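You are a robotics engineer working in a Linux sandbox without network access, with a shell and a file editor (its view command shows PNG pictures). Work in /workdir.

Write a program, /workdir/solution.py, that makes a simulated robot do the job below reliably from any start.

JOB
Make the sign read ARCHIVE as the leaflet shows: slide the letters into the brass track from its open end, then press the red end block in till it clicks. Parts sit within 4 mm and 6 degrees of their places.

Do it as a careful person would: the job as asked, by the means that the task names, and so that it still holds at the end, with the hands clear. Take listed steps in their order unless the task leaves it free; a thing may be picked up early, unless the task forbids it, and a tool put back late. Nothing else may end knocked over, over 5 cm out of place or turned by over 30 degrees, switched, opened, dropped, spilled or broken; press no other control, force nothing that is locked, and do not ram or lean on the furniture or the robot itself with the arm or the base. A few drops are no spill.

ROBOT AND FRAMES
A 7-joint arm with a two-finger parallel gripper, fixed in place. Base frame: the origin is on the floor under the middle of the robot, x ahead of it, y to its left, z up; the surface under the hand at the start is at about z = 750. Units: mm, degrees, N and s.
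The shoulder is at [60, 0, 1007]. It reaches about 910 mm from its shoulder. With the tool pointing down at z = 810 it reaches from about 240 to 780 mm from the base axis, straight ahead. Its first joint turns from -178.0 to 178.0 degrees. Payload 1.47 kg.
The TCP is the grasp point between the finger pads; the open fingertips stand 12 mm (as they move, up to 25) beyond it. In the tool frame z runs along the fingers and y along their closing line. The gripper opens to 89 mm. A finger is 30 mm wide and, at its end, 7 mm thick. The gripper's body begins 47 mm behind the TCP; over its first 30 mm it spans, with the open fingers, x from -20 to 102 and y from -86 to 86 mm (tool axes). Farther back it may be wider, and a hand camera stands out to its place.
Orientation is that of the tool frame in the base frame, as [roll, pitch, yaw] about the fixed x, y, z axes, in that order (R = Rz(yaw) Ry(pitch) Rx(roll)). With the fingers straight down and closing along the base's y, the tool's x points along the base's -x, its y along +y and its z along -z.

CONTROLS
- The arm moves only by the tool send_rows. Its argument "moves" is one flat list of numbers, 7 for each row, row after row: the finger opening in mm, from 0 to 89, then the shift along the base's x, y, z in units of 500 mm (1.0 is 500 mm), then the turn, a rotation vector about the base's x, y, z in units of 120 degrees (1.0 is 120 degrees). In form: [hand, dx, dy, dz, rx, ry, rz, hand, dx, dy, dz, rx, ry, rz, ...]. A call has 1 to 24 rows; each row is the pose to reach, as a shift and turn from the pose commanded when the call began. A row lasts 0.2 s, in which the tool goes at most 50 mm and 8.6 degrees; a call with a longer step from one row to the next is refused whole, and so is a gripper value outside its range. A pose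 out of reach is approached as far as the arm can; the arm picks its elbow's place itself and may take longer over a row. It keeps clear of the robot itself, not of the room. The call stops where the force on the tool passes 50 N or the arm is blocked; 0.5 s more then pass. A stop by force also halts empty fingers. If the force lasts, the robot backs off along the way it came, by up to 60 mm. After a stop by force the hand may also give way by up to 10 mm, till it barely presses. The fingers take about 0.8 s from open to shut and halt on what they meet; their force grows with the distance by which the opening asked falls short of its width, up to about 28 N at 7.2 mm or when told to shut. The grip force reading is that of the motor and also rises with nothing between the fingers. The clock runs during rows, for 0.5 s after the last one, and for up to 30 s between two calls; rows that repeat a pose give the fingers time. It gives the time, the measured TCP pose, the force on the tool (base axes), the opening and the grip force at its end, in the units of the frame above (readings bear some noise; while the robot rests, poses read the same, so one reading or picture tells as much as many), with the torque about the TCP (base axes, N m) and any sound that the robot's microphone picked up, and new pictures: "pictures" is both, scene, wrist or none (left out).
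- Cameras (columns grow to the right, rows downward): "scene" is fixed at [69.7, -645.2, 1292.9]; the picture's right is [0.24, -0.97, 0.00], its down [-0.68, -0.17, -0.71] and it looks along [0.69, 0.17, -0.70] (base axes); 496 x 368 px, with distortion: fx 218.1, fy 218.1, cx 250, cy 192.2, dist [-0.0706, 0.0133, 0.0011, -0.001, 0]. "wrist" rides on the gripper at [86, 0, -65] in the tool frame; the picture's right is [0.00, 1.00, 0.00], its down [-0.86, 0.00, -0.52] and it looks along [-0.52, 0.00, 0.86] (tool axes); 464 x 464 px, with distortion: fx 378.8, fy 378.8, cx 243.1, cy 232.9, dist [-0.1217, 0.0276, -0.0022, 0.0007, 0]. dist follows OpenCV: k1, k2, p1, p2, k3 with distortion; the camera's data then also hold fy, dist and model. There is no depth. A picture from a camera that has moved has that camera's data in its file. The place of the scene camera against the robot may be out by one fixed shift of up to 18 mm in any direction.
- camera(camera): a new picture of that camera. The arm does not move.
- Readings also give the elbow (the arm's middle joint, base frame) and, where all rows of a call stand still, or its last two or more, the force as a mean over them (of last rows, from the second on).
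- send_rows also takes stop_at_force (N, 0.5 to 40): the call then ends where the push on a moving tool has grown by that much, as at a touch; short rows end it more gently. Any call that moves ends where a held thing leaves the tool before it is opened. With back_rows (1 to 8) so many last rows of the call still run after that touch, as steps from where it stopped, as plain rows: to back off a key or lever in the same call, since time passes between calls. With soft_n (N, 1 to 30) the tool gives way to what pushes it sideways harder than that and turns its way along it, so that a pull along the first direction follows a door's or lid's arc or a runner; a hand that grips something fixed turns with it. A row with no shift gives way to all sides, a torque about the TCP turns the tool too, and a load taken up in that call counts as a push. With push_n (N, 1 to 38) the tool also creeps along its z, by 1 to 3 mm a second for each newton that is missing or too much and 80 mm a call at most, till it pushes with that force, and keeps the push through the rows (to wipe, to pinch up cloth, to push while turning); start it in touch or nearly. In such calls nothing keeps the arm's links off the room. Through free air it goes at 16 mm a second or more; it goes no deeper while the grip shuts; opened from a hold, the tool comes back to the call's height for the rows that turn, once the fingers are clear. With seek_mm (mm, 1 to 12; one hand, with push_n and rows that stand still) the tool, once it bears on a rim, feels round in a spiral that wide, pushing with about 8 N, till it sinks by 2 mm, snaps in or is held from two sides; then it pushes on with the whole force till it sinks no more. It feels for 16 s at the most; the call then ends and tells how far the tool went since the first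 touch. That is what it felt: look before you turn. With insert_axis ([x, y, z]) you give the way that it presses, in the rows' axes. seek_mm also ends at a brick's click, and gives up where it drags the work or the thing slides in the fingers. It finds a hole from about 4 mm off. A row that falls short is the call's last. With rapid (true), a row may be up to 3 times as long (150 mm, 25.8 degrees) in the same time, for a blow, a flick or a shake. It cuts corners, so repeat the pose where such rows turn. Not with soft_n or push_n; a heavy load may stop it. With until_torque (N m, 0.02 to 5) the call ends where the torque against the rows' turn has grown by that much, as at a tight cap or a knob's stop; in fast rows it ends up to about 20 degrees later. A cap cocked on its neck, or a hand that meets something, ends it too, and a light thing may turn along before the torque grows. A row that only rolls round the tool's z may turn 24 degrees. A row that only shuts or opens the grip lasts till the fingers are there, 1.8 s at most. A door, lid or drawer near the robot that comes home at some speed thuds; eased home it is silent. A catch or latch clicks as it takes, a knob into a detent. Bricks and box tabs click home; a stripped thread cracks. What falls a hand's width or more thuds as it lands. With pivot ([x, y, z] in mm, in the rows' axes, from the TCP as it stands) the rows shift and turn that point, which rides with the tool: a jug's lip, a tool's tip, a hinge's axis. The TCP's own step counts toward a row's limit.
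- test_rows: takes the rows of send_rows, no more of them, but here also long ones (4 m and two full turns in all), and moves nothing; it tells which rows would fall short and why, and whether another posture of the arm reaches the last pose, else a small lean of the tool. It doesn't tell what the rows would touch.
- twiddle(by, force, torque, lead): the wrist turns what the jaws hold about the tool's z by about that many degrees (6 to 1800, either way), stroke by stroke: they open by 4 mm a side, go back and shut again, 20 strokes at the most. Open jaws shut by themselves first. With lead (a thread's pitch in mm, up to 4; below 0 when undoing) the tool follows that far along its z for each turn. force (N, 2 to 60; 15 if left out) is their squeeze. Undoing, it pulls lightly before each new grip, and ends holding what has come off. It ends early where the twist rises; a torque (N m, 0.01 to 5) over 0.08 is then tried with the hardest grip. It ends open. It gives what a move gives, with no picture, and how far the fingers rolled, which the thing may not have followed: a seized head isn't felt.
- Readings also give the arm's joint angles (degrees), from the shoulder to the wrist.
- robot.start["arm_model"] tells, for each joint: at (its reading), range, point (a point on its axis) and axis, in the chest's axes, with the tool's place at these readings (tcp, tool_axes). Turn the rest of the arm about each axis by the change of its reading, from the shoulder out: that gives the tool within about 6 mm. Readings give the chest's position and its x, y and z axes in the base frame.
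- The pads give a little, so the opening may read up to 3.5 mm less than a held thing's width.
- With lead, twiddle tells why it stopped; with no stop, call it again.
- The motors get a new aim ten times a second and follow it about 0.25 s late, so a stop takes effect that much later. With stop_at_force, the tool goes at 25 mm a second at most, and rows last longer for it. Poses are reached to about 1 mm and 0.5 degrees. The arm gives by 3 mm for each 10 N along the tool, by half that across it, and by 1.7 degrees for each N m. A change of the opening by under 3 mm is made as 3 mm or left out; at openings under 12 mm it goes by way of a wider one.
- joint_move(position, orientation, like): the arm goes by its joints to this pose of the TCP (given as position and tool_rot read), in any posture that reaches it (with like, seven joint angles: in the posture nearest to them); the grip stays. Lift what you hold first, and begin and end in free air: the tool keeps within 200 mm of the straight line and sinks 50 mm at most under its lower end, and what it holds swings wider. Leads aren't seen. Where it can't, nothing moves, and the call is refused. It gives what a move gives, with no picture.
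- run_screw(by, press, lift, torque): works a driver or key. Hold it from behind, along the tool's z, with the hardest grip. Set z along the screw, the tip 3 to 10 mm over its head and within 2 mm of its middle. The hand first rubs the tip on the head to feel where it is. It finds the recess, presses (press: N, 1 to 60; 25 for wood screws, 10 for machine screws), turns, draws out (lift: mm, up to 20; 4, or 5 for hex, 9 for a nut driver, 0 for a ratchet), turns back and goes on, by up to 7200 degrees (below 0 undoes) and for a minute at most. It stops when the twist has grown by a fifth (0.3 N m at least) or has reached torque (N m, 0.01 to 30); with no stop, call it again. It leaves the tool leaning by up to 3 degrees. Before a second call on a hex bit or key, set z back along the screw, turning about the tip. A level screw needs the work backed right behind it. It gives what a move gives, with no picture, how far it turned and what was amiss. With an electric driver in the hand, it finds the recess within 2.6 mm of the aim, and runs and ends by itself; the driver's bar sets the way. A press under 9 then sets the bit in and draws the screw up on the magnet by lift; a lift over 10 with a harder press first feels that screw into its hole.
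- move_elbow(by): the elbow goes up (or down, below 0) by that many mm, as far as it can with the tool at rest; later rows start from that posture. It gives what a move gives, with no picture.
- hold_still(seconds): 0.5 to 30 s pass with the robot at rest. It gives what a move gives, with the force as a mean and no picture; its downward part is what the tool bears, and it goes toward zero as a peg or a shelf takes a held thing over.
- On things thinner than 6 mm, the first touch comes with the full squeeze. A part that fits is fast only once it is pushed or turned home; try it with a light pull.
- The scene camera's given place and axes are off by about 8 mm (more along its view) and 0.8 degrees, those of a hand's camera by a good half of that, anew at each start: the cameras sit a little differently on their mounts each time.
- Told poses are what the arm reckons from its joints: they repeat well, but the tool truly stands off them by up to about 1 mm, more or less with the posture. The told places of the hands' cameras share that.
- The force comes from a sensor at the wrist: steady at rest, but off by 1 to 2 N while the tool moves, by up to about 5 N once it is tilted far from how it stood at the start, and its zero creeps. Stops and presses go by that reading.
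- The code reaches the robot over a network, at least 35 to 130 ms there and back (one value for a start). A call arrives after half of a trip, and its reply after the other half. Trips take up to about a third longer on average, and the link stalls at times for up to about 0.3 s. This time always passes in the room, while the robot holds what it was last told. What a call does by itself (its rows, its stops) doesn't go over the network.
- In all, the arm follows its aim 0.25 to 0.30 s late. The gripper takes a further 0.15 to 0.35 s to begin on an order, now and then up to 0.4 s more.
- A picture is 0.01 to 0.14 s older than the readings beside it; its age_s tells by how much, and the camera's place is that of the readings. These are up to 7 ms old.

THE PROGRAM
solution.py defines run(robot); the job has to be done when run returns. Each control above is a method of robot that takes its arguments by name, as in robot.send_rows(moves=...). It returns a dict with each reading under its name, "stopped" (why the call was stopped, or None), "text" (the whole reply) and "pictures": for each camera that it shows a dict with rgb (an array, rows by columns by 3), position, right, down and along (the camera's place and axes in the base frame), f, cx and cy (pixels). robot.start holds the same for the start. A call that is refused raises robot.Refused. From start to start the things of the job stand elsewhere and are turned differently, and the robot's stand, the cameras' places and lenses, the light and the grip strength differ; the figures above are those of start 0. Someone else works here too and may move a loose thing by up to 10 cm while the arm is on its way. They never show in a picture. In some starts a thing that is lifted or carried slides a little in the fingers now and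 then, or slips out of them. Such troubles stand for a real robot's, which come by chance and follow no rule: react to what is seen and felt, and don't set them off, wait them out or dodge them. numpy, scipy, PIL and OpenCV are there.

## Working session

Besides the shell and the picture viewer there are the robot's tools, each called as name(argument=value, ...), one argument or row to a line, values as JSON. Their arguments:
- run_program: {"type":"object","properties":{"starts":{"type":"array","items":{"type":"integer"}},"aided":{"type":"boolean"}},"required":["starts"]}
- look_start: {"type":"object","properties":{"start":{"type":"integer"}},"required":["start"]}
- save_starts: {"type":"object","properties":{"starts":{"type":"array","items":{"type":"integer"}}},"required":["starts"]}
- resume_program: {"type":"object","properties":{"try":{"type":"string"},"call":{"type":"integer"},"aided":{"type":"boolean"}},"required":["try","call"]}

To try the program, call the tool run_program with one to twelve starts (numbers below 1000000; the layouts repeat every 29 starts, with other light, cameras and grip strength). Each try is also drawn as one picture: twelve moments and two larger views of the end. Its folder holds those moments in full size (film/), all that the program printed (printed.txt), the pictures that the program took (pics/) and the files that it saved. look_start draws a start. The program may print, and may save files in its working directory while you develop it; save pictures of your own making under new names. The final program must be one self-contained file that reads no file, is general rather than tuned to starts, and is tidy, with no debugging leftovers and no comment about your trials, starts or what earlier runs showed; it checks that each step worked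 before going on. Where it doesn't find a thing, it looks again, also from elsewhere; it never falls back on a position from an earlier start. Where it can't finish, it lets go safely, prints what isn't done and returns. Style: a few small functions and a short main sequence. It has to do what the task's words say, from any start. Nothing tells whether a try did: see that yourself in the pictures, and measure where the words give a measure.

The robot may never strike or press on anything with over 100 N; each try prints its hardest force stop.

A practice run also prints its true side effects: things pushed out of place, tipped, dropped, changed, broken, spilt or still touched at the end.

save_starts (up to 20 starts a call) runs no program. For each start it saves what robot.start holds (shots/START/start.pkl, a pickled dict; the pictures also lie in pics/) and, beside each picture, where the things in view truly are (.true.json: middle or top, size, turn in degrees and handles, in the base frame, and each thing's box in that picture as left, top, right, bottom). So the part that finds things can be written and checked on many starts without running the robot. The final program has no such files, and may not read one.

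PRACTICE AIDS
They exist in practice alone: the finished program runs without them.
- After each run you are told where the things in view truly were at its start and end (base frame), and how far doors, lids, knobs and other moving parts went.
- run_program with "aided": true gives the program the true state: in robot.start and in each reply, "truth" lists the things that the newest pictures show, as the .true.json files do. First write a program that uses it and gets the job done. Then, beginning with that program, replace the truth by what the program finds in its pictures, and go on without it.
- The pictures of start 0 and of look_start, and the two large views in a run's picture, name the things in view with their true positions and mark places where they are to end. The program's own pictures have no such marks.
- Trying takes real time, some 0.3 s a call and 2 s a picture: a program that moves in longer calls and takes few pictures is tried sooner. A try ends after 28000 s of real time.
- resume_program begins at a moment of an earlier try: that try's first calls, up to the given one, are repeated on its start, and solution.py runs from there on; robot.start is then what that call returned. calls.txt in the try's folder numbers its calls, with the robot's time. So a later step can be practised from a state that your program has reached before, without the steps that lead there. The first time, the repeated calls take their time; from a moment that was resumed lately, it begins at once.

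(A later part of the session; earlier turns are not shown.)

```bash
cd /workdir && cat src/a_base.py src/b_pic.py src/c_board.py
```

```text
"""Set the word ARCHIVE in the brass track of a letter sign and lock it with the end block.

Units are mm, degrees and N. A pose is a 4 x 4 matrix. A part's frame has its origin under the
middle of its foot, x along its width, z up, and its letter on the -y face. The frames of the board
and of the track lie under the middle of the green mat and of the plinth, at floor level, with x
toward the track's open end and y toward the leaflet.
"""
from dataclasses import dataclass, field, replace
from functools import lru_cache
from itertools import product

import cv2
import numpy as np
from scipy.ndimage import maximum_filter
from scipy.spatial.transform import Rotation

WORD = "ARCHIVE"
BLOCK = "end block"
WIDTH = {"A": 29, "R": 26, "C": 27, "H": 28, "I": 15, "V": 30, "E": 24, "N": 31, "F": 22, BLOCK: 32}

DESK, BOARD_TOP, MAT_TOP, PLINTH_TOP, TRACK_FLOOR, TRACK_TOP = 750, 762, 762.6, 783, 783, 791
FOLDER_TOP = 768
CLOSED_END, POCKET_START, POCKET_END = -106.5, 74.3, 107.5
BOARD = ((-275, -58, DESK), (275, 162, BOARD_TOP))
BOARD_RIM = ((-275, 150, BOARD_TOP), (275, 162, 778))
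PLINTH = ((-114.5, -30, MAT_TOP), (114.5, 30, PLINTH_TOP))
RAIL = ((-110.5, -12.5, PLINTH_TOP), (110.7, 12.5, TRACK_TOP))
END_STOP = ((-110.5, -12.5, TRACK_TOP), (CLOSED_END, 12.5, 807))
SIGN = (PLINTH, RAIL, END_STOP)


class Trouble(Exception):
    """A step did not work out."""


# ---------------------------------------------------------------- geometry

def shift(x=0.0, y=0.0, z=0.0):
    pose = np.eye(4)
    pose[:3, 3] = x, y, z
    return pose


def turn(x=0.0, y=0.0, z=0.0):
    """The pose that turns by this rotation vector."""
    pose = np.eye(4)
    pose[:3, :3] = cv2.Rodrigues(np.radians([x, y, z]))[0]
    return pose


def nudge(step):
    return shift(*step[:3]) @ turn(*step[3:6])


inv = np.linalg.inv
norm = np.linalg.norm
DOWN = turn(y=180)


def apply(pose, points):
    return np.asarray(points) @ pose[:3, :3].T + pose[:3, 3]


def apply_all(poses, points):
    return points @ poses[:, :3, :3].transpose(0, 2, 1) + poses[:, None, :3, 3]


def rotvec(pose):
    return Rotation.from_matrix(pose[:3, :3]).as_rotvec(degrees=True)


def apart(a, b):
    return norm(a[:3, 3] - b[:3, 3])


def bearing(vector):
    return np.degrees(np.arctan2(vector[1], vector[0]))


def corners(box):
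    return np.array(list(product(*zip(*box))), float)


def grown(box, by):
    return np.subtract(box[0], by), np.add(box[1], by)


def box_distance(points, box):
    """Distance of points from a box, negative inside it."""
    out = np.maximum(np.subtract(box[0], points), np.subtract(points, box[1]))
    return norm(np.maximum(out, 0), axis=-1) + np.minimum(out.max(-1), 0)


def hidden(points, eye, boxes):
    """Which points have one of the boxes between them and the eye."""
    ray = eye - points + 1e-7
    blocked = np.zeros(ray.shape[:-1], bool)
    for low, high in boxes:
        a, b = (low - points) / ray, (high - points) / ray
        enter, leave = np.minimum(a, b).max(-1), np.maximum(a, b).min(-1)
        blocked |= (leave > np.maximum(enter, 0) + 1e-4) & (enter < 1)
    return blocked


def part_boxes(width, block):
    if block:
        return ((-16, -8.9, 0), (16, 8.9, 8.2)), ((-12.5, -5.5, 8.2), (12.5, 5.5, 24))
    half = width / 2
    return ((-half, -9, 0), (half, 9, 4)), ((-half, -6, 4), (half, 6, 40))


@lru_cache(None)
def creases(boxes, spacing):
    """Points along the edges of a body made of boxes, and the edges' directions."""
    points, directions = [], []
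    for box, axis in product(boxes, range(3)):
        along, side, up = np.roll(np.eye(3), -axis, 0)
        length = box[1][axis] - box[0][axis]
        count = max(1, round(length / spacing))
        for corner in corners(box)[corners(box)[:, axis] == box[0][axis]]:
            edge = corner + np.outer((np.arange(count) + 0.5) * length / count, along)
            filled = sum(np.any([box_distance(edge + a * side + b * up, c) < 0 for c in boxes], 0)
                         for a, b in product((-0.1, 0.1), repeat=2))
            points += list(edge[filled % 2 == 1])
            directions += [along] * int((filled % 2).sum())
    return np.array(points), np.array(directions)


@dataclass(eq=False)
class Part:
    """A letter tile or the end block; a tile has no name until its letter has been read."""
    pose: np.ndarray
    width: float
    name: str = None
    fit: float = 0.0
    evidence: float = 0.0

    @property
    def boxes(self):
        return part_boxes(self.width, self.name == BLOCK)

    @property
    def height(self):
        return self.boxes[1][1][2]

    @property
    def centre(self):
        return apply(self.pose, [0, 0, self.height / 2])

    @property
    def upright(self):
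        return self.pose[2, 2] > 0.95

    def edges(self, spacing=2.5):
        nominal = round(self.width)
        points, directions = creases(part_boxes(nominal, self.name == BLOCK), spacing)
        return points * [self.width / nominal, 1, 1], directions


@dataclass
class Bench:
    """What is known of the desk."""
    board: np.ndarray
    track: np.ndarray
    loose: list = field(default_factory=list)
    placed: list = field(default_factory=list)
    clutter: list = field(default_factory=list)

    def slot(self, name):
        """The part as it is to sit in the finished sign."""
        if name == BLOCK:
            return self.in_pocket(name)
        x = CLOSED_END + sum(WIDTH[letter] for letter in WORD[:WORD.index(name)]) + WIDTH[name] / 2
        return Part(self.track @ shift(x, 0, TRACK_FLOOR), WIDTH[name], name)

    def in_pocket(self, name):
        return Part(self.track @ shift((POCKET_START + POCKET_END) / 2, 0, TRACK_FLOOR), WIDTH[name], name)

    def fixtures(self):
        """Bodies, as (pose, boxes), that a part may rest on."""
        return [(self.board, (BOARD, BOARD_RIM)), (self.track, SIGN), *self.clutter]

    def bodies(self, but=None):
        """All bodies on the desk, less the part that is at `but`."""
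        parts = self.loose + [self.slot(name) for name in self.placed]
        return self.fixtures() + [(part.pose, part.boxes) for part in parts
                                  if but is None or norm(part.centre - but.centre) > 10]

    def ground(self, points):
        """The height of the surface under these points."""
        level = np.full(np.shape(points)[:-1], float(DESK))
        for pose, boxes in self.fixtures():
            flat = apply(inv(pose), points)[..., :2]
            for low, high in boxes[:2]:
                level = np.maximum(level, high[2] * (box_distance(flat, (low[:2], high[:2])) < 0))
        return level


# ---------------------------------------------------------------- pictures

def fingertip(opening):
    """How far the fingertips stand beyond the TCP."""
    return np.interp(opening, (0, 12, 30, 45, 60, 75, 89), (24.4, 25, 24.9, 23.5, 21.1, 17.1, 12.2))


def finger_boxes(opening):
    inner, tip = opening / 2, fingertip(opening)
    right = [((-15, inner, tip - 14), (15, inner + 8, tip)), ((-15, inner, tip - 32), (15, inner + 13, tip - 14)),
             ((-16, inner, tip - 50), (16, inner + 30, tip - 32)), ((-18, inner, -60), (18, inner + 46, tip - 50))]
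    return right + [((x0, -y1, z0), (x1, -y0, z1)) for (x0, y0, z0), (x1, y1, z1) in right]


class Picture:
    """A picture of the wrist camera. `mount` is the correction to the camera's told place."""

    def __init__(self, shot, tool, opening, mount):
        self.rgb, self.tool, self.mount = np.asarray(shot["rgb"]), tool, mount
        self.told = shift(*shot["position"])
        self.told[:3, :3] = np.array([shot["right"], shot["down"], shot["along"]]).T
        self.focal = np.array([shot["f"], shot.get("fy", shot["f"])])
        self.middle = np.array([shot["cx"], shot["cy"]])
        self.distortion = shot.get("dist", np.zeros(5))
        self.smooth = cv2.GaussianBlur(self.rgb.astype(np.float32), (0, 0), 0.9)
        self.clear = self._clear_of_fingers(opening)
        slope = (cv2.Sobel(self.smooth, -1, 1, 0) + 1j * cv2.Sobel(self.smooth, -1, 0, 1)) / 8
        # Edge direction as a doubled angle; the length goes toward 1 on a distinct edge.
        self.grain = -(slope ** 2).sum(2) / ((abs(slope) ** 2).sum(2) + 16) * self.clear

    def _clear_of_fingers(self, opening):
        clear = np.zeros(self.rgb.shape[:2], np.uint8)
        clear[3:-3, 3:-3] = 1
        for box in finger_boxes(opening):
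            outline = self.project(apply(self.tool, corners(grown(box, 1))))
            cv2.fillConvexPoly(clear, cv2.convexHull(outline.astype(np.int32)), 0)
        return clear

    @property
    def eye(self):
        return (self.told @ self.mount)[:3, 3]

    def project(self, points):
        seen = apply(inv(self.told @ self.mount), points)
        flat = seen[..., :2] / np.maximum(seen[..., 2:], 1)
        x, y = np.moveaxis(flat, -1, 0)
        k1, k2, p1, p2, k3 = self.distortion
        r = np.minimum(x * x + y * y, 1.5)
        skew = np.stack([2 * p1 * x * y + p2 * (r + 2 * x * x), p1 * (r + 2 * y * y) + 2 * p2 * x * y], -1)
        bent = flat * (1 + r * (k1 + r * (k2 + r * k3)))[..., None] + skew * (r < 1.5)[..., None]
        return np.clip(bent * self.focal + self.middle, -5000, 5000)

    def tangents(self, points, directions):
        """Where edge points are seen, and the edges' directions there, in pixels per mm."""
        pixels = self.project(points)
        return pixels, (self.project(points + directions) - pixels) @ [1, 1j]

    def alignment(self, pixels, tangent):
        """1 where a distinct edge runs along the tangent, -1 where one runs across it."""
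        grain = sample(self.grain.view(np.float32).reshape(*self.clear.shape, 2), pixels) @ [1, 1j]
        return (grain * tangent.conj() ** 2).real / (abs(tangent) ** 2 + 1e-9)

    def shows(self, points, bodies=()):
        """Which points are in the picture and behind neither the fingers nor these bodies."""
        shown = sample(self.clear, self.project(points), cv2.INTER_NEAREST) > 0
        for pose, boxes in bodies:
            back = inv(pose)
            shown &= ~hidden(apply(back, points), apply(back, self.eye), boxes)
        return shown

    def find_edges(self, points, directions, reach, brighter=None):
        """The picture's edges within `reach` pixels of a model's: their places, normals and weights.

        With `brighter`, only edges count where the red channel rises in these directions.
        """
        pixels, tangent = self.tangents(points, directions)
        normals = np.stack([tangent.imag, -tangent.real], 1) / (abs(tangent)[:, None] + 1e-9)
        steps = np.arange(-reach - 1.5, reach + 1.6, 0.5)
        probes = pixels[:, None] + steps[:, None] * normals[:, None]
        profile = sample(self.smooth, probes, cv2.INTER_CUBIC)
        slope = (profile[:, 4:] - profile[:, :-4]) / 2
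        if brighter is None:
            slope = norm(slope, axis=2)
        else:
            slope = slope[..., 0] * np.sign(((self.project(points + brighter) - pixels) * normals).sum(1))[:, None]
        before, here, after, steps = slope[:, :-2], slope[:, 1:-1], slope[:, 2:], steps[3:-3]
        merit = (here >= before) * (here > after) * np.sqrt(np.maximum(here - 1.5, 0)) * np.exp(-(steps / reach) ** 2)
        best = np.arange(len(pixels)), merit.argmax(1)
        between = 0.25 * (before - after)[best] / np.minimum((before - 2 * here + after)[best], -1e-6)
        found = pixels + (steps[best[1]] + np.clip(between, -0.25, 0.25))[:, None] * normals
        return found, normals, np.maximum(self.alignment(found, tangent), 0) ** 2 * (merit[best] > 0)


def sample(image, pixels, how=cv2.INTER_LINEAR):
    pixels = np.asarray(pixels, np.float32)
    if not pixels.size:
        return np.zeros(pixels.shape[:-1] + image.shape[2:], image.dtype)
    rows = pixels.reshape(-1, pixels.shape[-2] if pixels.ndim > 1 else 1, 2)
    return cv2.remap(image, rows, None, how).reshape(pixels.shape[:-1] + image.shape[2:])


def robust_step(misfit, weights, scale, stiffness, drift=0.0):
    """The step that minimises a nearly linear misfit; springs pull `drift` + step toward zero."""
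    springs = np.diag(np.square(stiffness, dtype=float))
    step = np.zeros(len(springs))
    error = misfit(step)
    slopes = np.stack([(misfit(probe) - error) / 0.01 for probe in 0.01 * np.eye(len(step))], 1)
    for _ in range(4):
        trust = slopes.T * weights / (1 + ((error + slopes @ step) / scale) ** 2)
        step = -np.linalg.solve(trust @ slopes + springs, trust @ error + springs @ (drift + 0 * step))
    return step


# ---------------------------------------------------------------- finding the board and the track

def plan_grid(xs, ys, z):
    x, y = np.meshgrid(xs, ys)
    return np.stack([x, y, np.full(x.shape, float(z))], -1)


def locate_board(pictures):
    """The board's rough pose, from a plan view of the desk, and how well it matches (0 to 1)."""
    cell = 6
    axis = np.arange(-1100, 1101, cell)
    grid = plan_grid(axis, axis, BOARD_TOP)
    total, count = np.zeros(grid.shape[:2]), np.zeros(grid.shape[:2])
    for picture in pictures:
        weight = picture.shows(grid) * (300 / norm(grid - picture.eye, axis=2)) ** 2
        total += weight * np.log(sample(picture.smooth, picture.project(grid))[..., :2].min(2) + 20)
        count += weight
    seen = (count > 0).astype(np.float32)
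    plan = (total / (count + 1e-9)).astype(np.float32)
    around = plan_grid(*[np.arange(-372, 373, cell)] * 2, 0)
    best = 0.0, None
    for yaw in range(0, 360, 3):
        x, y, _ = np.moveaxis(apply(turn(z=-yaw), around), -1, 0)
        window = np.float32((abs(x) < 315) & (y > -100) & (y < 150))
        wood = (abs(x) < 275) & (y > -58) & ((abs(x) > 130) | (abs(y) > 45))
        bright = window * wood
        n, b, p, pp, pb = (cv2.filter2D(image, -1, kernel, borderType=cv2.BORDER_CONSTANT) for image, kernel in
                           ((seen, window), (seen, bright), (plan, window), (plan ** 2, window), (plan, bright)))
        n = np.maximum(n, 1)
        match = (pb - p * b / n) / np.sqrt(np.maximum((pp - p * p / n) * (b - b * b / n), 1e3))
        match *= np.minimum(1, n / window.sum() / 0.6)
        if match.max() > best[0]:
            best = match.max(), shift(*grid.reshape(-1, 3)[match.argmax(), :2]) @ turn(z=yaw)
    return best


def calibrate(pictures, board, mount):
    """Fit the board's pose and the camera's mount (changed in place) to the green mat's outline."""
    points, directions = creases((((-130, -45, MAT_TOP - 1), (130, 45, MAT_TOP)),), 4)
    points, directions = points[points[:, 2] == MAT_TOP], directions[points[:, 2] == MAT_TOP]
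    outward = np.sign(points) * (1 - directions) * [1, 1, 0]
    for reach in (26, 18, 10, 5, 3):
        sign = [(board, [grown(box, (reach / 3 + 1, reach / 3 + 1, -0.2)) for box in SIGN])]
        matches = []
        for picture in pictures:
            shown = picture.shows(apply(board, points), sign)
            matches.append((picture, points[shown], *picture.find_edges(
                apply(board, points[shown]), directions[shown] @ board[:3, :3].T, reach,
                outward[shown] @ board[:3, :3].T)))
        before = mount.copy()

        def misfit(step):
            mount[:] = before @ nudge(step)
            pose = board @ shift(*step[6:8]) @ turn(z=step[8])
            return np.concatenate([((picture.project(apply(pose, own)) - found) * normals).sum(1)
                                   for picture, own, found, normals, _ in matches])

        weights = np.concatenate([match[4] for match in matches])
        drift = np.r_[before[:3, 3], rotvec(before), 0, 0, 0]
        step = robust_step(misfit, weights, reach / 4, np.repeat([0.15, 2, 0.01], 3) * reach, drift)
        agreeing = (weights * (abs(misfit(step)) < 1.2)).sum() / max(len(weights), 300)
        board = board @ shift(*step[6:8]) @ turn(z=step[8])
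    return board, agreeing
```

```bash
cd /workdir && cat src/d_parts.py
```

```text
# ---------------------------------------------------------------- finding and reading the parts

RESTING = (0.2, 0.2, 1.5, 0.5, 0.5, 0.1, 50)
LEVEL = (0.2, 0.2, 1.5, 300, 300, 1, 300)
IN_HAND = (0.5, 1, 0.5, 10, 0.5, 10, 50)

STROKES = {
    "A": [[(-1, -1), (0, 1), (1, -1)], [(-0.6, -0.4), (0.6, -0.4)]],
    "R": [[(-1, -1), (-1, 1), (0, 1), (0.5, 0.75), (0.5, 0.3), (0, 0), (-1, 0)], [(0, 0), (1, -1)]],
    "C": [[(0.15 + 1.15 * np.cos(a), np.sin(a)) for a in np.radians(np.arange(45, 316, 22.5))]],
    "H": [[(-1, -1), (-1, 1)], [(1, -1), (1, 1)], [(-1, 0), (1, 0)]],
    "I": [[(0, -1), (0, 1)]],
    "V": [[(-1, 1), (0, -1), (1, 1)]],
    "E": [[(1, -1), (-1, -1), (-1, 1), (1, 1)], [(-1, 0), (0.9, 0)]],
    "N": [[(-1, -1), (-1, 1), (1, -1), (1, 1)]],
    "F": [[(-1, -1), (-1, 1), (1, 1)], [(-1, 0.1), (0.9, 0.1)]],
}
FACE_X, FACE_Z = np.meshgrid(np.arange(-15, 15.1, 0.5), np.arange(8, 38.1, 0.5))


@lru_cache(None)
def glyph(letter):
    ink = np.zeros((FACE_X.shape[0] * 4, FACE_X.shape[1] * 4), np.float32)
    for stroke in STROKES[letter]:
        line = (np.array(stroke) * [WIDTH[letter] / 2 - 6.3, 9.8] + 15.25) * 8
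        cv2.polylines(ink, [line.round().astype(np.int32)], False, 1.0, 37)
    return cv2.GaussianBlur(cv2.resize(ink, FACE_X.shape[::-1], interpolation=cv2.INTER_AREA), (0, 0), 1.5)


def read_letter(tile, pictures, bodies):
    """Name the tile and turn its frame to put the letter in front, if a picture shows the letter."""
    readings = []
    on_tile = abs(FACE_X) < tile.width / 2 - 1.5
    for pose in (tile.pose, tile.pose @ turn(z=180)):
        face = apply(pose, np.stack([FACE_X, np.full(FACE_X.shape, -6.2), FACE_Z], -1))
        ink, total = 0.0, 1e-9
        for picture in pictures:
            eye = apply(inv(pose), picture.eye) - [0, -6, 23]
            if -eye[1] > 0.25 * norm(eye) and picture.shows(face[on_tile][::7], bodies).mean() > 0.85:
                grey = sample(picture.smooth, picture.project(face)).mean(2)[on_tile]
                weight = (eye[1] / norm(eye) ** 2) ** 2
                ink, total = ink + weight * (1 - grey / np.percentile(grey, 85)), total + weight
        if np.std(ink / total) > 0.1:
            readings += [(np.corrcoef(ink, glyph(letter)[on_tile])[0, 1] - 0.04 * abs(WIDTH[letter] - tile.width),
                          letter, pose) for letter in STROKES]
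    if readings:
        likeness, letter, pose = max(readings, key=lambda reading: reading[0])
        tile.dbg = sorted([(round(float(r[0]), 2), r[1]) for r in readings])[-2:]  # DBG
        if likeness > 0.68:
            tile.name, tile.width, tile.pose = letter, WIDTH[letter], pose


def match_edges(thing, pictures, bodies, reach):
    """Per picture: the thing's visible edge points and directions, and the edges found near them."""
    points, directions = thing.edges()
    for picture in pictures:
        shown = picture.shows(apply(thing.pose, points), [(thing.pose, thing.boxes), *bodies])
        yield (picture, points[shown], directions[shown], *picture.find_edges(
            apply(thing.pose, points[shown]), directions[shown] @ thing.pose[:3, :3].T, reach))


def edge_votes(thing, pictures, bodies):
    """For each of the thing's axes: how many visible edge points the pictures bear out, and of how many."""
    votes, counts = np.zeros(3), np.zeros(3)
    for picture, points, directions, found, normals, weights in match_edges(thing, pictures, bodies, 2):
        off = ((picture.project(apply(thing.pose, points)) - found) * normals).sum(1)
        votes += np.sqrt(weights) / (1 + (off * norm(picture.eye - thing.centre) / 400) ** 4) @ directions
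        counts += directions.sum(0)
    return votes, counts


def refine(thing, pictures, bodies, stiffness, reaches=(4, 3, 2), frame=np.eye(4)):
    """The thing, fitted to the pictures' edges. Stiffness: along and about the frame's axes, and in width."""
    thing, drift = replace(thing), np.zeros(7)
    for reach in reaches:
        matches = list(match_edges(thing, pictures, bodies, reach))
        pivot = shift(*thing.centre - frame[:3, 3]) @ frame

        def misfit(step):
            pose, stretch = pivot @ nudge(step) @ inv(pivot) @ thing.pose, [1 + step[6] / thing.width, 1, 1]
            return np.concatenate([((picture.project(apply(pose, points * stretch)) - found) * normals).sum(1)
                                   for picture, points, _, found, normals, _ in matches])

        step = robust_step(misfit, np.concatenate([match[-1] for match in matches]), reach / 3, stiffness, drift)
        drift += step
        thing.pose = pivot @ nudge(step) @ inv(pivot) @ thing.pose
        if not thing.name:
            thing.width = float(np.clip(thing.width + step[6], 14, 32))
    votes, counts = edge_votes(thing, pictures, bodies)
    thing.fit, thing.evidence = np.median(votes / (counts + 3)), (votes - 0.3 * counts).sum()
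    thing.dbg2 = votes / (counts + 3)  # DBG
    return thing


@lru_cache(None)
def resting_shapes(block):
    """The ways a part can rest over the origin: parts in groups that differ by their yaw alone."""
    rests = [(turn(), 180), (turn(y=90), 360), (turn(x=100 if block else 94.8), 360), (turn(x=180), 180)]
    groups = []
    for width, (rest, span) in product((32,) if block else (15, 23.5, 28.5), rests):
        part = Part(rest, width, BLOCK if block else None)
        lowest = min(apply(rest, corners(box))[:, 2].min() for box in part.boxes)
        rest = shift(*-part.centre[:2], -lowest) @ rest
        groups.append((part, np.array([turn(z=yaw) @ rest for yaw in range(0, span, 10)])))
    return groups


def guess_poses(spot, pictures, block):
    """For each way of resting near this spot of a surface, the best match, with its score."""
    offsets = plan_grid(*[np.arange(-12, 12.1, 2)] * 2, 0).reshape(-1, 3)
    guesses = []
    for part, poses in resting_shapes(block):
        points, directions = part.edges(6)
        poses = shift(*spot) @ poses
        score = 0.0
        for picture in pictures:
            eyes = apply_all(inv(poses), picture.eye[None])
            pixels, tangent = picture.tangents(apply_all(poses, points), directions @ poses[:, :3, :3].transpose(0, 2, 1))
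            length = abs(tangent) * ~hidden(points, eyes, part.boxes) * norm(picture.eye - spot)
            moves = picture.project(spot + [0, 0, 20] + offsets) - picture.project(spot + [0, 0, 20])
            cell = [1, picture.grain.shape[1]]
            index = (pixels.round().astype(int) @ cell)[:, None] + (moves.round().astype(int) @ cell)[:, None]
            expected = (length * np.exp(-2j * np.angle(tangent))).astype(np.complex64)
            score += (picture.grain.take(index, mode="clip") @ expected[..., None])[..., 0].real - 0.2 * length.sum(1)[:, None]
        yaw, offset = np.unravel_index(np.argmax(score), score.shape)
        guesses.append((score.max(), Part(shift(*offsets[offset]) @ poses[yaw], part.width, part.name)))
    return guesses


def best_views(pictures, spot, most):
    """The nearest pictures that show all of what stands at this spot."""
    room = spot + corners(((-14, -14, 0), (14, 14, 38)))
    return sorted((p for p in pictures if p.shows(room).all()), key=lambda p: norm(p.eye - spot))[:most]


def part_at(spot, pictures, bench, bodies, block):
    """The tile or block that explains the edges at this spot, or None."""
    near = best_views(pictures, np.r_[spot[:2], bench.ground(spot)], 6)
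    if len(near) < 2:
        return None
    levels = set(bench.ground(spot + corners(((-10, -10, 0), (10, 10, 0)))))
    guesses = sorted((guess for level in levels for guess in guess_poses(np.r_[spot[:2], level], near[:5], block)),
                     key=lambda guess: -guess[0])
    part = max((refine(part, near, bodies, RESTING[:6] + (50 if block else 0.3,), (4, 3, 3, 2))
                for _, part in guesses[:4]), key=lambda part: part.evidence)
    if not block:
        read_letter(part, pictures, bodies)
    log("cand", apply(inv(bench.board), part.centre).round(), part.name, round(part.width, 1), "up", part.pose[2, :3], "fit", part.dbg2, round(part.evidence), len(near), getattr(part, "dbg", ""))  # DBG
    return part if part.fit > (0.35 if part.name else 0.5) else None


def colour_maps(picture):
    """How ivory, how red and how blue each pixel is."""
    red, green, blue = np.moveaxis(np.log(picture.smooth + 8), -1, 0)
    ivory = cv2.morphologyEx(picture.smooth.min(2), cv2.MORPH_CLOSE, np.ones((9, 9))) / 255
    return np.dstack([ivory, np.clip(red - green - 1.5 * abs(green - blue), 0, 0.8), blue - red])


def agreed_colours(pictures, grid):
    """The colour values that most pictures reach at these points; 0 where under two of them see."""
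    stack = np.sort([np.where(picture.shows(grid)[..., None], sample(colour_maps(picture), picture.project(grid)), np.inf)
                     for picture in pictures], 0)
    count = np.isfinite(stack).sum(0)
    return np.float32(np.where(count > 1, np.take_along_axis(stack, count[None] // 4, 0)[0], 0))


def desk_grid(bench, z):
    return apply(bench.board, plan_grid(np.arange(-510, 511, 3), np.arange(-330, 181, 3), z))


def likely_spots(pictures, bench, block):
    """Places where the pictures agree on a small patch of the part's colour above the surface."""
    grid = desk_grid(bench, 0)
    grid[..., 2] = bench.ground(grid)
    strength = 0.0
    for height in (18,) if block else (15, 27, 40):
        plan = agreed_colours(pictures, grid + [0, 0, height])[..., int(block)].copy()
        plan -= cv2.morphologyEx(plan, cv2.MORPH_OPEN, np.ones((17, 17)))
        strength = np.maximum(strength, cv2.GaussianBlur(plan, (0, 0), 2) - cv2.GaussianBlur(plan, (0, 0), 8))
    strength = cv2.GaussianBlur(strength, (0, 0), 1.5)
    peaks = (strength == maximum_filter(strength, 9)) & (strength > 0.06)
    return grid[peaks][np.argsort(-strength[peaks])][:30]


def find_clutter(pictures, bench):
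    """Boxes round the blue folders that lie beside the board."""
    grid = desk_grid(bench, FOLDER_TOP)
    count, labels = cv2.connectedComponents(np.uint8(agreed_colours(pictures, grid)[..., 2] > 0.7))
    patches = [np.float32(grid[labels == label][:, :2]) for label in range(1, count)]
    outlines = [cv2.minAreaRect(patch) for patch in patches if len(patch) > 300]
    return [(shift(*middle) @ turn(z=yaw), (((-a / 2 - 3, -b / 2 - 3, DESK), (a / 2 + 3, b / 2 + 3, FOLDER_TOP)),))
            for middle, (a, b), yaw in outlines]


def overlaps(part, bodies):
    points = apply(part.pose, np.vstack([part.edges()[0], [0, 0, part.height / 2]]))
    return any((box_distance(apply(inv(pose), points), box) < -3.5).any() for pose, boxes in bodies for box in boxes)


def find_parts(pictures, bench):
    """Add the loose parts that these pictures show to the bench."""
    found = [part_at(spot, pictures, bench, bench.bodies(), block)
             for block in (False, True) for spot in likely_spots(pictures, bench, block)]
    for part in sorted(filter(None, found), key=lambda part: (not part.name, -part.evidence)):
        known = bench.placed + [other.name for other in bench.loose if other.name]
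        solid = replace(bench, clutter=[]).bodies()
        if part.name not in known and not overlaps(part, solid):
            bench.loose.append(part)
    log("PARTS", [(p.name, round(p.width), p.centre.round().tolist(), round(float(p.fit), 2)) for p in bench.loose])  # DBG


@dataclass
class Sign:
    """The plinth and its brass track, as a thing to fit to pictures."""
    pose: np.ndarray
    fit: float = 0.0
    evidence: float = 0.0
    name, width, boxes = "sign", 229, SIGN

    @property
    def centre(self):
        return apply(self.pose, [POCKET_START, 0, TRACK_TOP])

    @staticmethod
    @lru_cache(None)
    def edges(spacing=3):
        pocket = (POCKET_START, -9.7, TRACK_FLOOR), (POCKET_END, 9.7, TRACK_TOP)
        lips = (CLOSED_END, -6.7, TRACK_FLOOR), (POCKET_START - 4, 6.7, TRACK_TOP)
        rims = []
        for box in (PLINTH, RAIL, END_STOP, pocket, lips):
            points, directions = creases((box,), spacing)
            closed = (directions[:, 0] > 0) | (abs(points[:, 0]) > 100)
            rims.append(np.c_[points, directions][closed & (points[:, 2] == box[1][2])])
        return np.hsplit(np.vstack(rims), 2)


def search_sign(pictures, bench):
    """The sign's best pose anywhere near its last one."""
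    points, directions = Sign.edges(16)
    offsets = plan_grid(*[np.arange(-114, 115, 3)] * 2, 0).reshape(-1, 1, 3)
    guesses = []
    for yaw in np.arange(-45, 46, 1.5):
        pose, score = bench.track @ turn(z=yaw), 0.0
        for picture in best_views(pictures, apply(bench.track, [0, 0, MAT_TOP]), 6):
            pixels, tangent = picture.tangents(apply(pose, points) + offsets, directions @ pose[:3, :3].T)
            score += picture.alignment(pixels, tangent).sum(1)
        guesses.append((score.max(), Sign(shift(*offsets[score.argmax(), 0]) @ pose)))
    return max((refine(sign, pictures, [], LEVEL, (6, 4, 3, 2)) for _, sign in sorted(guesses, key=lambda g: -g[0])[:4]),
               key=lambda sign: sign.evidence)
```

```bash
cd /workdir && cat src/e_arm.py src/f_travel.py
```

```text
# ---------------------------------------------------------------- the arm

def pose_of(reading):
    pose = shift(*reading["position"])
    pose[:3, :3] = Rotation.from_euler("xyz", reading["tool_rot"], degrees=True).as_matrix()
    return pose


class Kinematics:
    """The arm's chain of joints; works on many postures at once."""

    def __init__(self, start):
        model, chest = start["arm_model"], np.array(start["chest axes"])
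        self.zero, self.limits, self.tool = np.array(model["at"]), np.array(model["range"]), pose_of(start)
        self.points = model["point"] @ chest + start["chest position"]
        self.axes = model["axis"] @ chest
        self.axes /= norm(self.axes, axis=1, keepdims=True)

    def forward(self, postures):
        """The tool's poses, and each joint's place and axis."""
        chain = np.tile(np.eye(4), (len(postures), 1, 1))
        joint, points, axes = chain.copy(), [], []
        for point, axis, angles in zip(self.points, self.axes, (postures - self.zero).T):
            points.append(chain[:, :3, :3] @ point + chain[:, :3, 3])
            axes.append(chain[:, :3, :3] @ axis)
            joint[:, :3, :3] = Rotation.from_rotvec(np.outer(angles, axis), degrees=True).as_matrix()
            joint[:, :3, 3] = point - joint[:, :3, :3] @ point
            chain = chain @ joint
        return chain @ self.tool, np.stack(points, 1), np.stack(axes, 1)

    def solve(self, goals):
        """Elbow-up postures for these poses, and which of them get there with room to spare."""
        goals = np.reshape(goals, (-1, 4, 4))
        postures = np.tile([0.0, 20, 0, 100, 0, 60, 0], (len(goals), 1))
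        postures[:, 0] = bearing((goals[:, :3, 3] - 250 * goals[:, :3, 2] - self.points[0]).T)
        roll = inv(self.forward(postures)[0]) @ goals
        postures[:, 6] = bearing((roll[:, 1, 0] - roll[:, 0, 1], roll[:, 0, 0] + roll[:, 1, 1]))
        ease = np.array([1, 1, 0.15, 1, 1, 1, 1])
        for _ in range(25):
            tool, points, axes = self.forward(postures)
            twist = Rotation.from_matrix(goals[:, :3, :3] @ tool[:, :3, :3].transpose(0, 2, 1)).as_rotvec()
            error = np.hstack([(goals - tool)[:, :3, 3] / 300, twist])
            effect = np.concatenate([np.cross(axes, tool[:, None, :3, 3] - points) / 300, axes], 2) * ease[:, None]
            damped = effect.transpose(0, 2, 1) @ effect + 0.002 * np.eye(6)
            step = (effect @ np.linalg.solve(damped, error[..., None]))[..., 0] * ease
            postures += np.degrees(step / np.maximum(1, abs(step).max(1, keepdims=True) / 0.3))
        postures[:, 6] = (postures[:, 6] + 180) % 360 - 180
        within = ((postures > self.limits[:, 0] + 6) & (postures < self.limits[:, 1] - 6)).all(1)
        return postures, within & (norm(error, axis=1) < 0.003) & (postures[:, 3] > 33)


class Arm:
    """The robot's controls in terms of poses, with its newest reading."""

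    def __init__(self, robot):
        self.robot, self.reading = robot, robot.start
        self.kinematics = Kinematics(robot.start)
        self.mount = np.eye(4)
        self.grip = min(self.opening, 89.0)

    @property
    def pose(self):
        return pose_of(self.reading)

    @property
    def posture(self):
        return np.array(self.reading["joint angles"])

    @property
    def opening(self):
        return self.reading["gripper_width"]

    @property
    def force(self):
        return np.array(self.reading["contact_force"])

    def send(self, steps, **options):
        """Run rows given as shifts and turns from the present aim; True if nothing stopped them."""
        rows = np.c_[np.full(len(steps), self.grip), np.divide(steps, [500] * 3 + [120] * 3)]
        self.reading = self.robot.send_rows(moves=rows.ravel().tolist(), **options)
        log("send", np.round(steps[-1], 1), len(steps), options, brief(self.reading))  # DBG
        return not self.reading["stopped"]

    def move(self, goal, pace=40.0, **options):
        """Go straight to a pose at `pace` mm a row; True if nothing stopped the move."""
        way = np.r_[(goal - self.pose)[:3, 3], rotvec(goal @ inv(self.pose))]
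        rows = max(norm(way[:3]) / pace, norm(way[3:]) / 8, 1)
        calls = int(np.ceil(rows / 23))
        shares = np.minimum(np.arange(1, np.ceil(rows / calls) + 2) / np.ceil(rows / calls), 1) / calls
        return all(self.send(np.outer(shares, way), **options) for _ in range(calls))

    def settle(self, goal):
        """Take out what is left between the tool and a pose that it has just moved to."""
        for _ in range(3):
            if apart(self.pose, goal) > 0.25 or norm(rotvec(goal @ inv(self.pose))) > 0.25:
                self.move(goal)

    def swing(self, goal, posture):
        """Go by the joints; True if the tool got there."""
        angles = Rotation.from_matrix(goal[:3, :3]).as_euler("xyz", degrees=True)
        try:
            self.reading = self.robot.joint_move(position=goal[:3, 3].tolist(), orientation=angles.tolist(),
                                                 like=posture.tolist())
            log("swing", posture.round(), "dq", abs(posture - self.posture).max().round(), brief(self.reading))  # DBG
        except self.robot.Refused:
            log("REFUSED", sys.exc_info()[1])  # DBG
            return False
        return apart(self.pose, goal) < 6 and not self.reading["stopped"]

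        self.grip = opening
        self.send(np.zeros((3, 6)))

    def look(self):
        shot = self.robot.camera(camera="wrist")["pictures"]["wrist"]
        keep(shot, self)  # DBG
        return Picture(shot, self.pose, self.opening, self.mount)


# ---------------------------------------------------------------- moving about without touching

CRUISE = 895


@lru_cache(None)
def hand_points(opening):
    """Points over the fingers, the gripper's body, the camera and the wrist, in the tool frame."""
    body = [((-22, -62, -77), (22, 62, -47)), ((-42, -60, -150), (42, 60, -77)),
            ((22, -26, -110), (104, 26, -47)), ((-46, -46, -290), (46, 46, -150))]
    fingers = finger_boxes(opening)
    return np.vstack([corners(box) for box in fingers + body] + [creases((box,), 7)[0] for box in fingers[::4]]
                     + [creases((box,), 20)[0] for box in fingers[1::4] + fingers[2::4] + body[:3]])


def gaps(points, bench, but=None):
    """Each point's distance from the desk, from the leaflet's slope behind the board and from all bodies."""
    _, y, z = np.moveaxis(apply(inv(bench.board), points), -1, 0)
    gap = np.minimum(z - DESK, 0.89 * (BOARD[1][1] + 6 - y) + 0.45 * (z - DESK))
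    low = z < DESK + 125
    near = gap[low]
    for pose, boxes in bench.bodies(but):
        local = apply(inv(pose), points[low])
        near = np.minimum.reduce([near] + [box_distance(local, box) for box in boxes])
    gap[low] = near
    return gap


def clearance(poses, opening, bench, but=None):
    return gaps(apply_all(np.reshape(poses, (-1, 4, 4)), hand_points(round(opening))), bench, but).min(1)


def links_clear(arm, bench, postures):
    joints = arm.kinematics.forward(postures)[1]
    return gaps(np.linspace(joints[:, 3], joints[:, 5], 6, axis=1), bench).min(1) > 75


def reachable(arm, bench, poses):
    postures, solved = arm.kinematics.solve(poses)
    return solved & links_clear(arm, bench, postures)


def over(arm, bench, pose):
    """A pose at cruising height over this one, drawn in toward the robot where the reach needs it."""
    inward = -pose[:2, 3] / norm(pose[:2, 3])
    poses = np.array([shift(*inward * by, max(CRUISE - pose[2, 3], 0)) @ pose for by in (0, 12, 25, 40, 60)])
    return poses[np.argmax(reachable(arm, bench, poses))]


def swing_is_clear(arm, bench, first, last):
    """Whether the joints' straight way keeps the hand, and what it may hold, off everything."""
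    postures = np.linspace(first, last, 30)
    poses = arm.kinematics.forward(postures)[0]
    places = poses[:, :3, 3]
    direct = norm(places - np.linspace(places[0], places[-1], 30), axis=1).max() < 170
    level = places[:, 2].min() > min(places[0, 2], places[-1, 2]) - 30
    load = gaps(apply_all(poses, corners(((-20, -15, 25), (20, 15, 50)))), bench).min() > 8
    return (direct and level and load and clearance(poses, arm.opening, bench).min() > 12
            and links_clear(arm, bench, postures).all())


def home_pose(bench):
    return bench.board @ shift(0, -90, 950) @ turn(z=-90) @ DOWN


def rise(arm, bench):
    if arm.pose[2, 3] < CRUISE - 5:
        arm.move(over(arm, bench, arm.pose), 25)


def travel(arm, bench, goal):
    """Go up to cruising height, across by the joints, and down to the goal."""
    rise(arm, bench)
    stops = np.array([home_pose(bench), shift(z=70) @ home_pose(bench), over(arm, bench, goal)])
    postures, solved = arm.kinematics.solve(stops)
    for route in ([2], [0, 2], [1, 2]):
        legs = zip([arm.posture, *postures[route]], postures[route])
        if solved[route].all() and all(swing_is_clear(arm, bench, *leg) for leg in legs):
            break
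    else:
        raise Trouble("the arm has no clear way")
    if not all(arm.swing(stops[stop], postures[stop]) for stop in route):
        raise Trouble("the arm was stopped on its way")
    if apart(arm.pose, goal) > 4 and not arm.move(goal, 15):
        raise Trouble("the arm was stopped on its way down")


# ---------------------------------------------------------------- looking

def view_pose(target, heading, dip, distance):
    """The tool's pose when its camera looks at the target with this heading and dip."""
    return shift(*target) @ turn(z=heading) @ turn(y=dip - 59) @ DOWN @ shift(0.517 * distance - 86, 0, 65 - 0.856 * distance)


def look_at(arm, bench, target, heading, dip, distance):
    """A picture of the target from as nearly that side as the arm can get."""
    options = sorted(product(range(-160, 161, 16), (0, 10, 20), (0, 50)), key=lambda o: abs(o[0]) + 2.2 * o[1] + o[2] / 4)
    poses = np.array([view_pose(target, heading + aside, dip - lower, distance + 3 * lower + farther)
                      for aside, lower, farther in options])
    for pose in poses[reachable(arm, bench, poses)]:
        if clearance(pose, 89, bench)[0] > 25 and reachable(arm, bench, over(arm, bench, pose))[0]:
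            travel(arm, bench, pose)
            return arm.look()
    raise Trouble("no place to look from")


def open_up(arm, bench):
    rise(arm, bench)
    if arm.grip < 88:
        arm.set_grip(89)


def find_board(arm):
    """Turn the wrist camera round where the hand is; failing that, from higher up and to both sides."""
    pictures, start = [], arm.pose
    for aside, higher in ((0, 0), (0, 50), (-35, 50), (35, 50)):
        place = turn(z=aside) @ shift(z=higher) @ start
        poses = np.array([place @ turn(z=roll) for roll in range(0, 360, 60)])
        postures, solved = arm.kinematics.solve(poses)
        for index in np.argsort(-postures[:, 6] * np.sign(arm.posture[6])):
            if solved[index] and arm.swing(poses[index], postures[index]):
                pictures.append(arm.look())
        match, board = locate_board(pictures)
        log("BOARD", match, board if board is None else board[:2, 3])  # DBG
        if match > 0.6:
            return Bench(board, board)
    raise Trouble("the parts board was not found")


def survey(arm, bench, spread=0):
    """Pictures of the board and the desk round it from four sides; `spread` looks farther out."""
    open_up(arm, bench)
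    rounds = ((0, 62, 12, (-330, -130, 70, 270)), (-90, 75, -18, (270, 90, -90, -270)),
              (180, 62, 12, (-270, -70, 130, 330)), (90, 55, 42, (270, 90, -90, -270)))
    yaw = bearing(bench.board[:, 0])
    return [look_at(arm, bench, apply(bench.board, [x * (1 + 0.25 * spread), y - 90 * spread, BOARD_TOP]),
                    yaw + heading + 20 * spread, dip, 300)
            for heading, dip, y, stations in rounds for x in stations]


def take_stock(pictures, bench):
    """Work out afresh where the sign and all loose parts are."""
    tiles = [(part.pose, part.boxes) for part in map(bench.slot, bench.placed)]
    sign = refine(Sign(bench.track), pictures, tiles, LEVEL)
    log("SIGN", sign.dbg2, (inv(bench.board) @ sign.pose)[:3, 3], rotvec(inv(bench.board) @ sign.pose))  # DBG
    if sign.fit < 0.35:
        sign = search_sign(pictures, bench)
    if sign.fit < 0.35:
        raise Trouble("the brass track was not found")
    bench.track, bench.loose, bench.clutter = sign.pose, [], find_clutter(pictures, bench) or bench.clutter
    find_parts(pictures, bench)
    dump("stock", len(pictures), bench.board, bench.track, bench.placed)  # DBG


def get_bearings(arm):
    """Find the board, calibrate the camera on it and take stock."""
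    bench, pictures = find_board(arm), []
    for spread in (0, 0.5):
        pictures += survey(arm, bench, spread)
        bench.board, agreeing = calibrate(pictures, bench.board, arm.mount)
        log("CAL", agreeing, arm.mount[:3, 3], rotvec(arm.mount), bench.board[:2, 3])  # DBG
        if agreeing > 0.5:
            bench.track = bench.board
            take_stock(pictures, bench)
            return bench
    raise Trouble("the green mat was not found")


def inspect(arm, bench, part):
    """Look at both faces of a part from close by; the part as now seen, or None if it is gone."""
    open_up(arm, bench)
    facing = bearing(part.pose[:, 1] if abs(part.pose[2, 1]) < 0.7 else part.pose[:, 0])
    pictures = [look_at(arm, bench, part.centre, facing + aside, 52, 215) for aside in (25, 155, 270)]
    bench.loose.remove(part)
    seen = part_at(part.centre, pictures, bench, bench.bodies(), part.name == BLOCK)
    if seen and not overlaps(seen, replace(bench, clutter=[]).bodies()):
        bench.loose.append(seen)
        return seen
    return None
```

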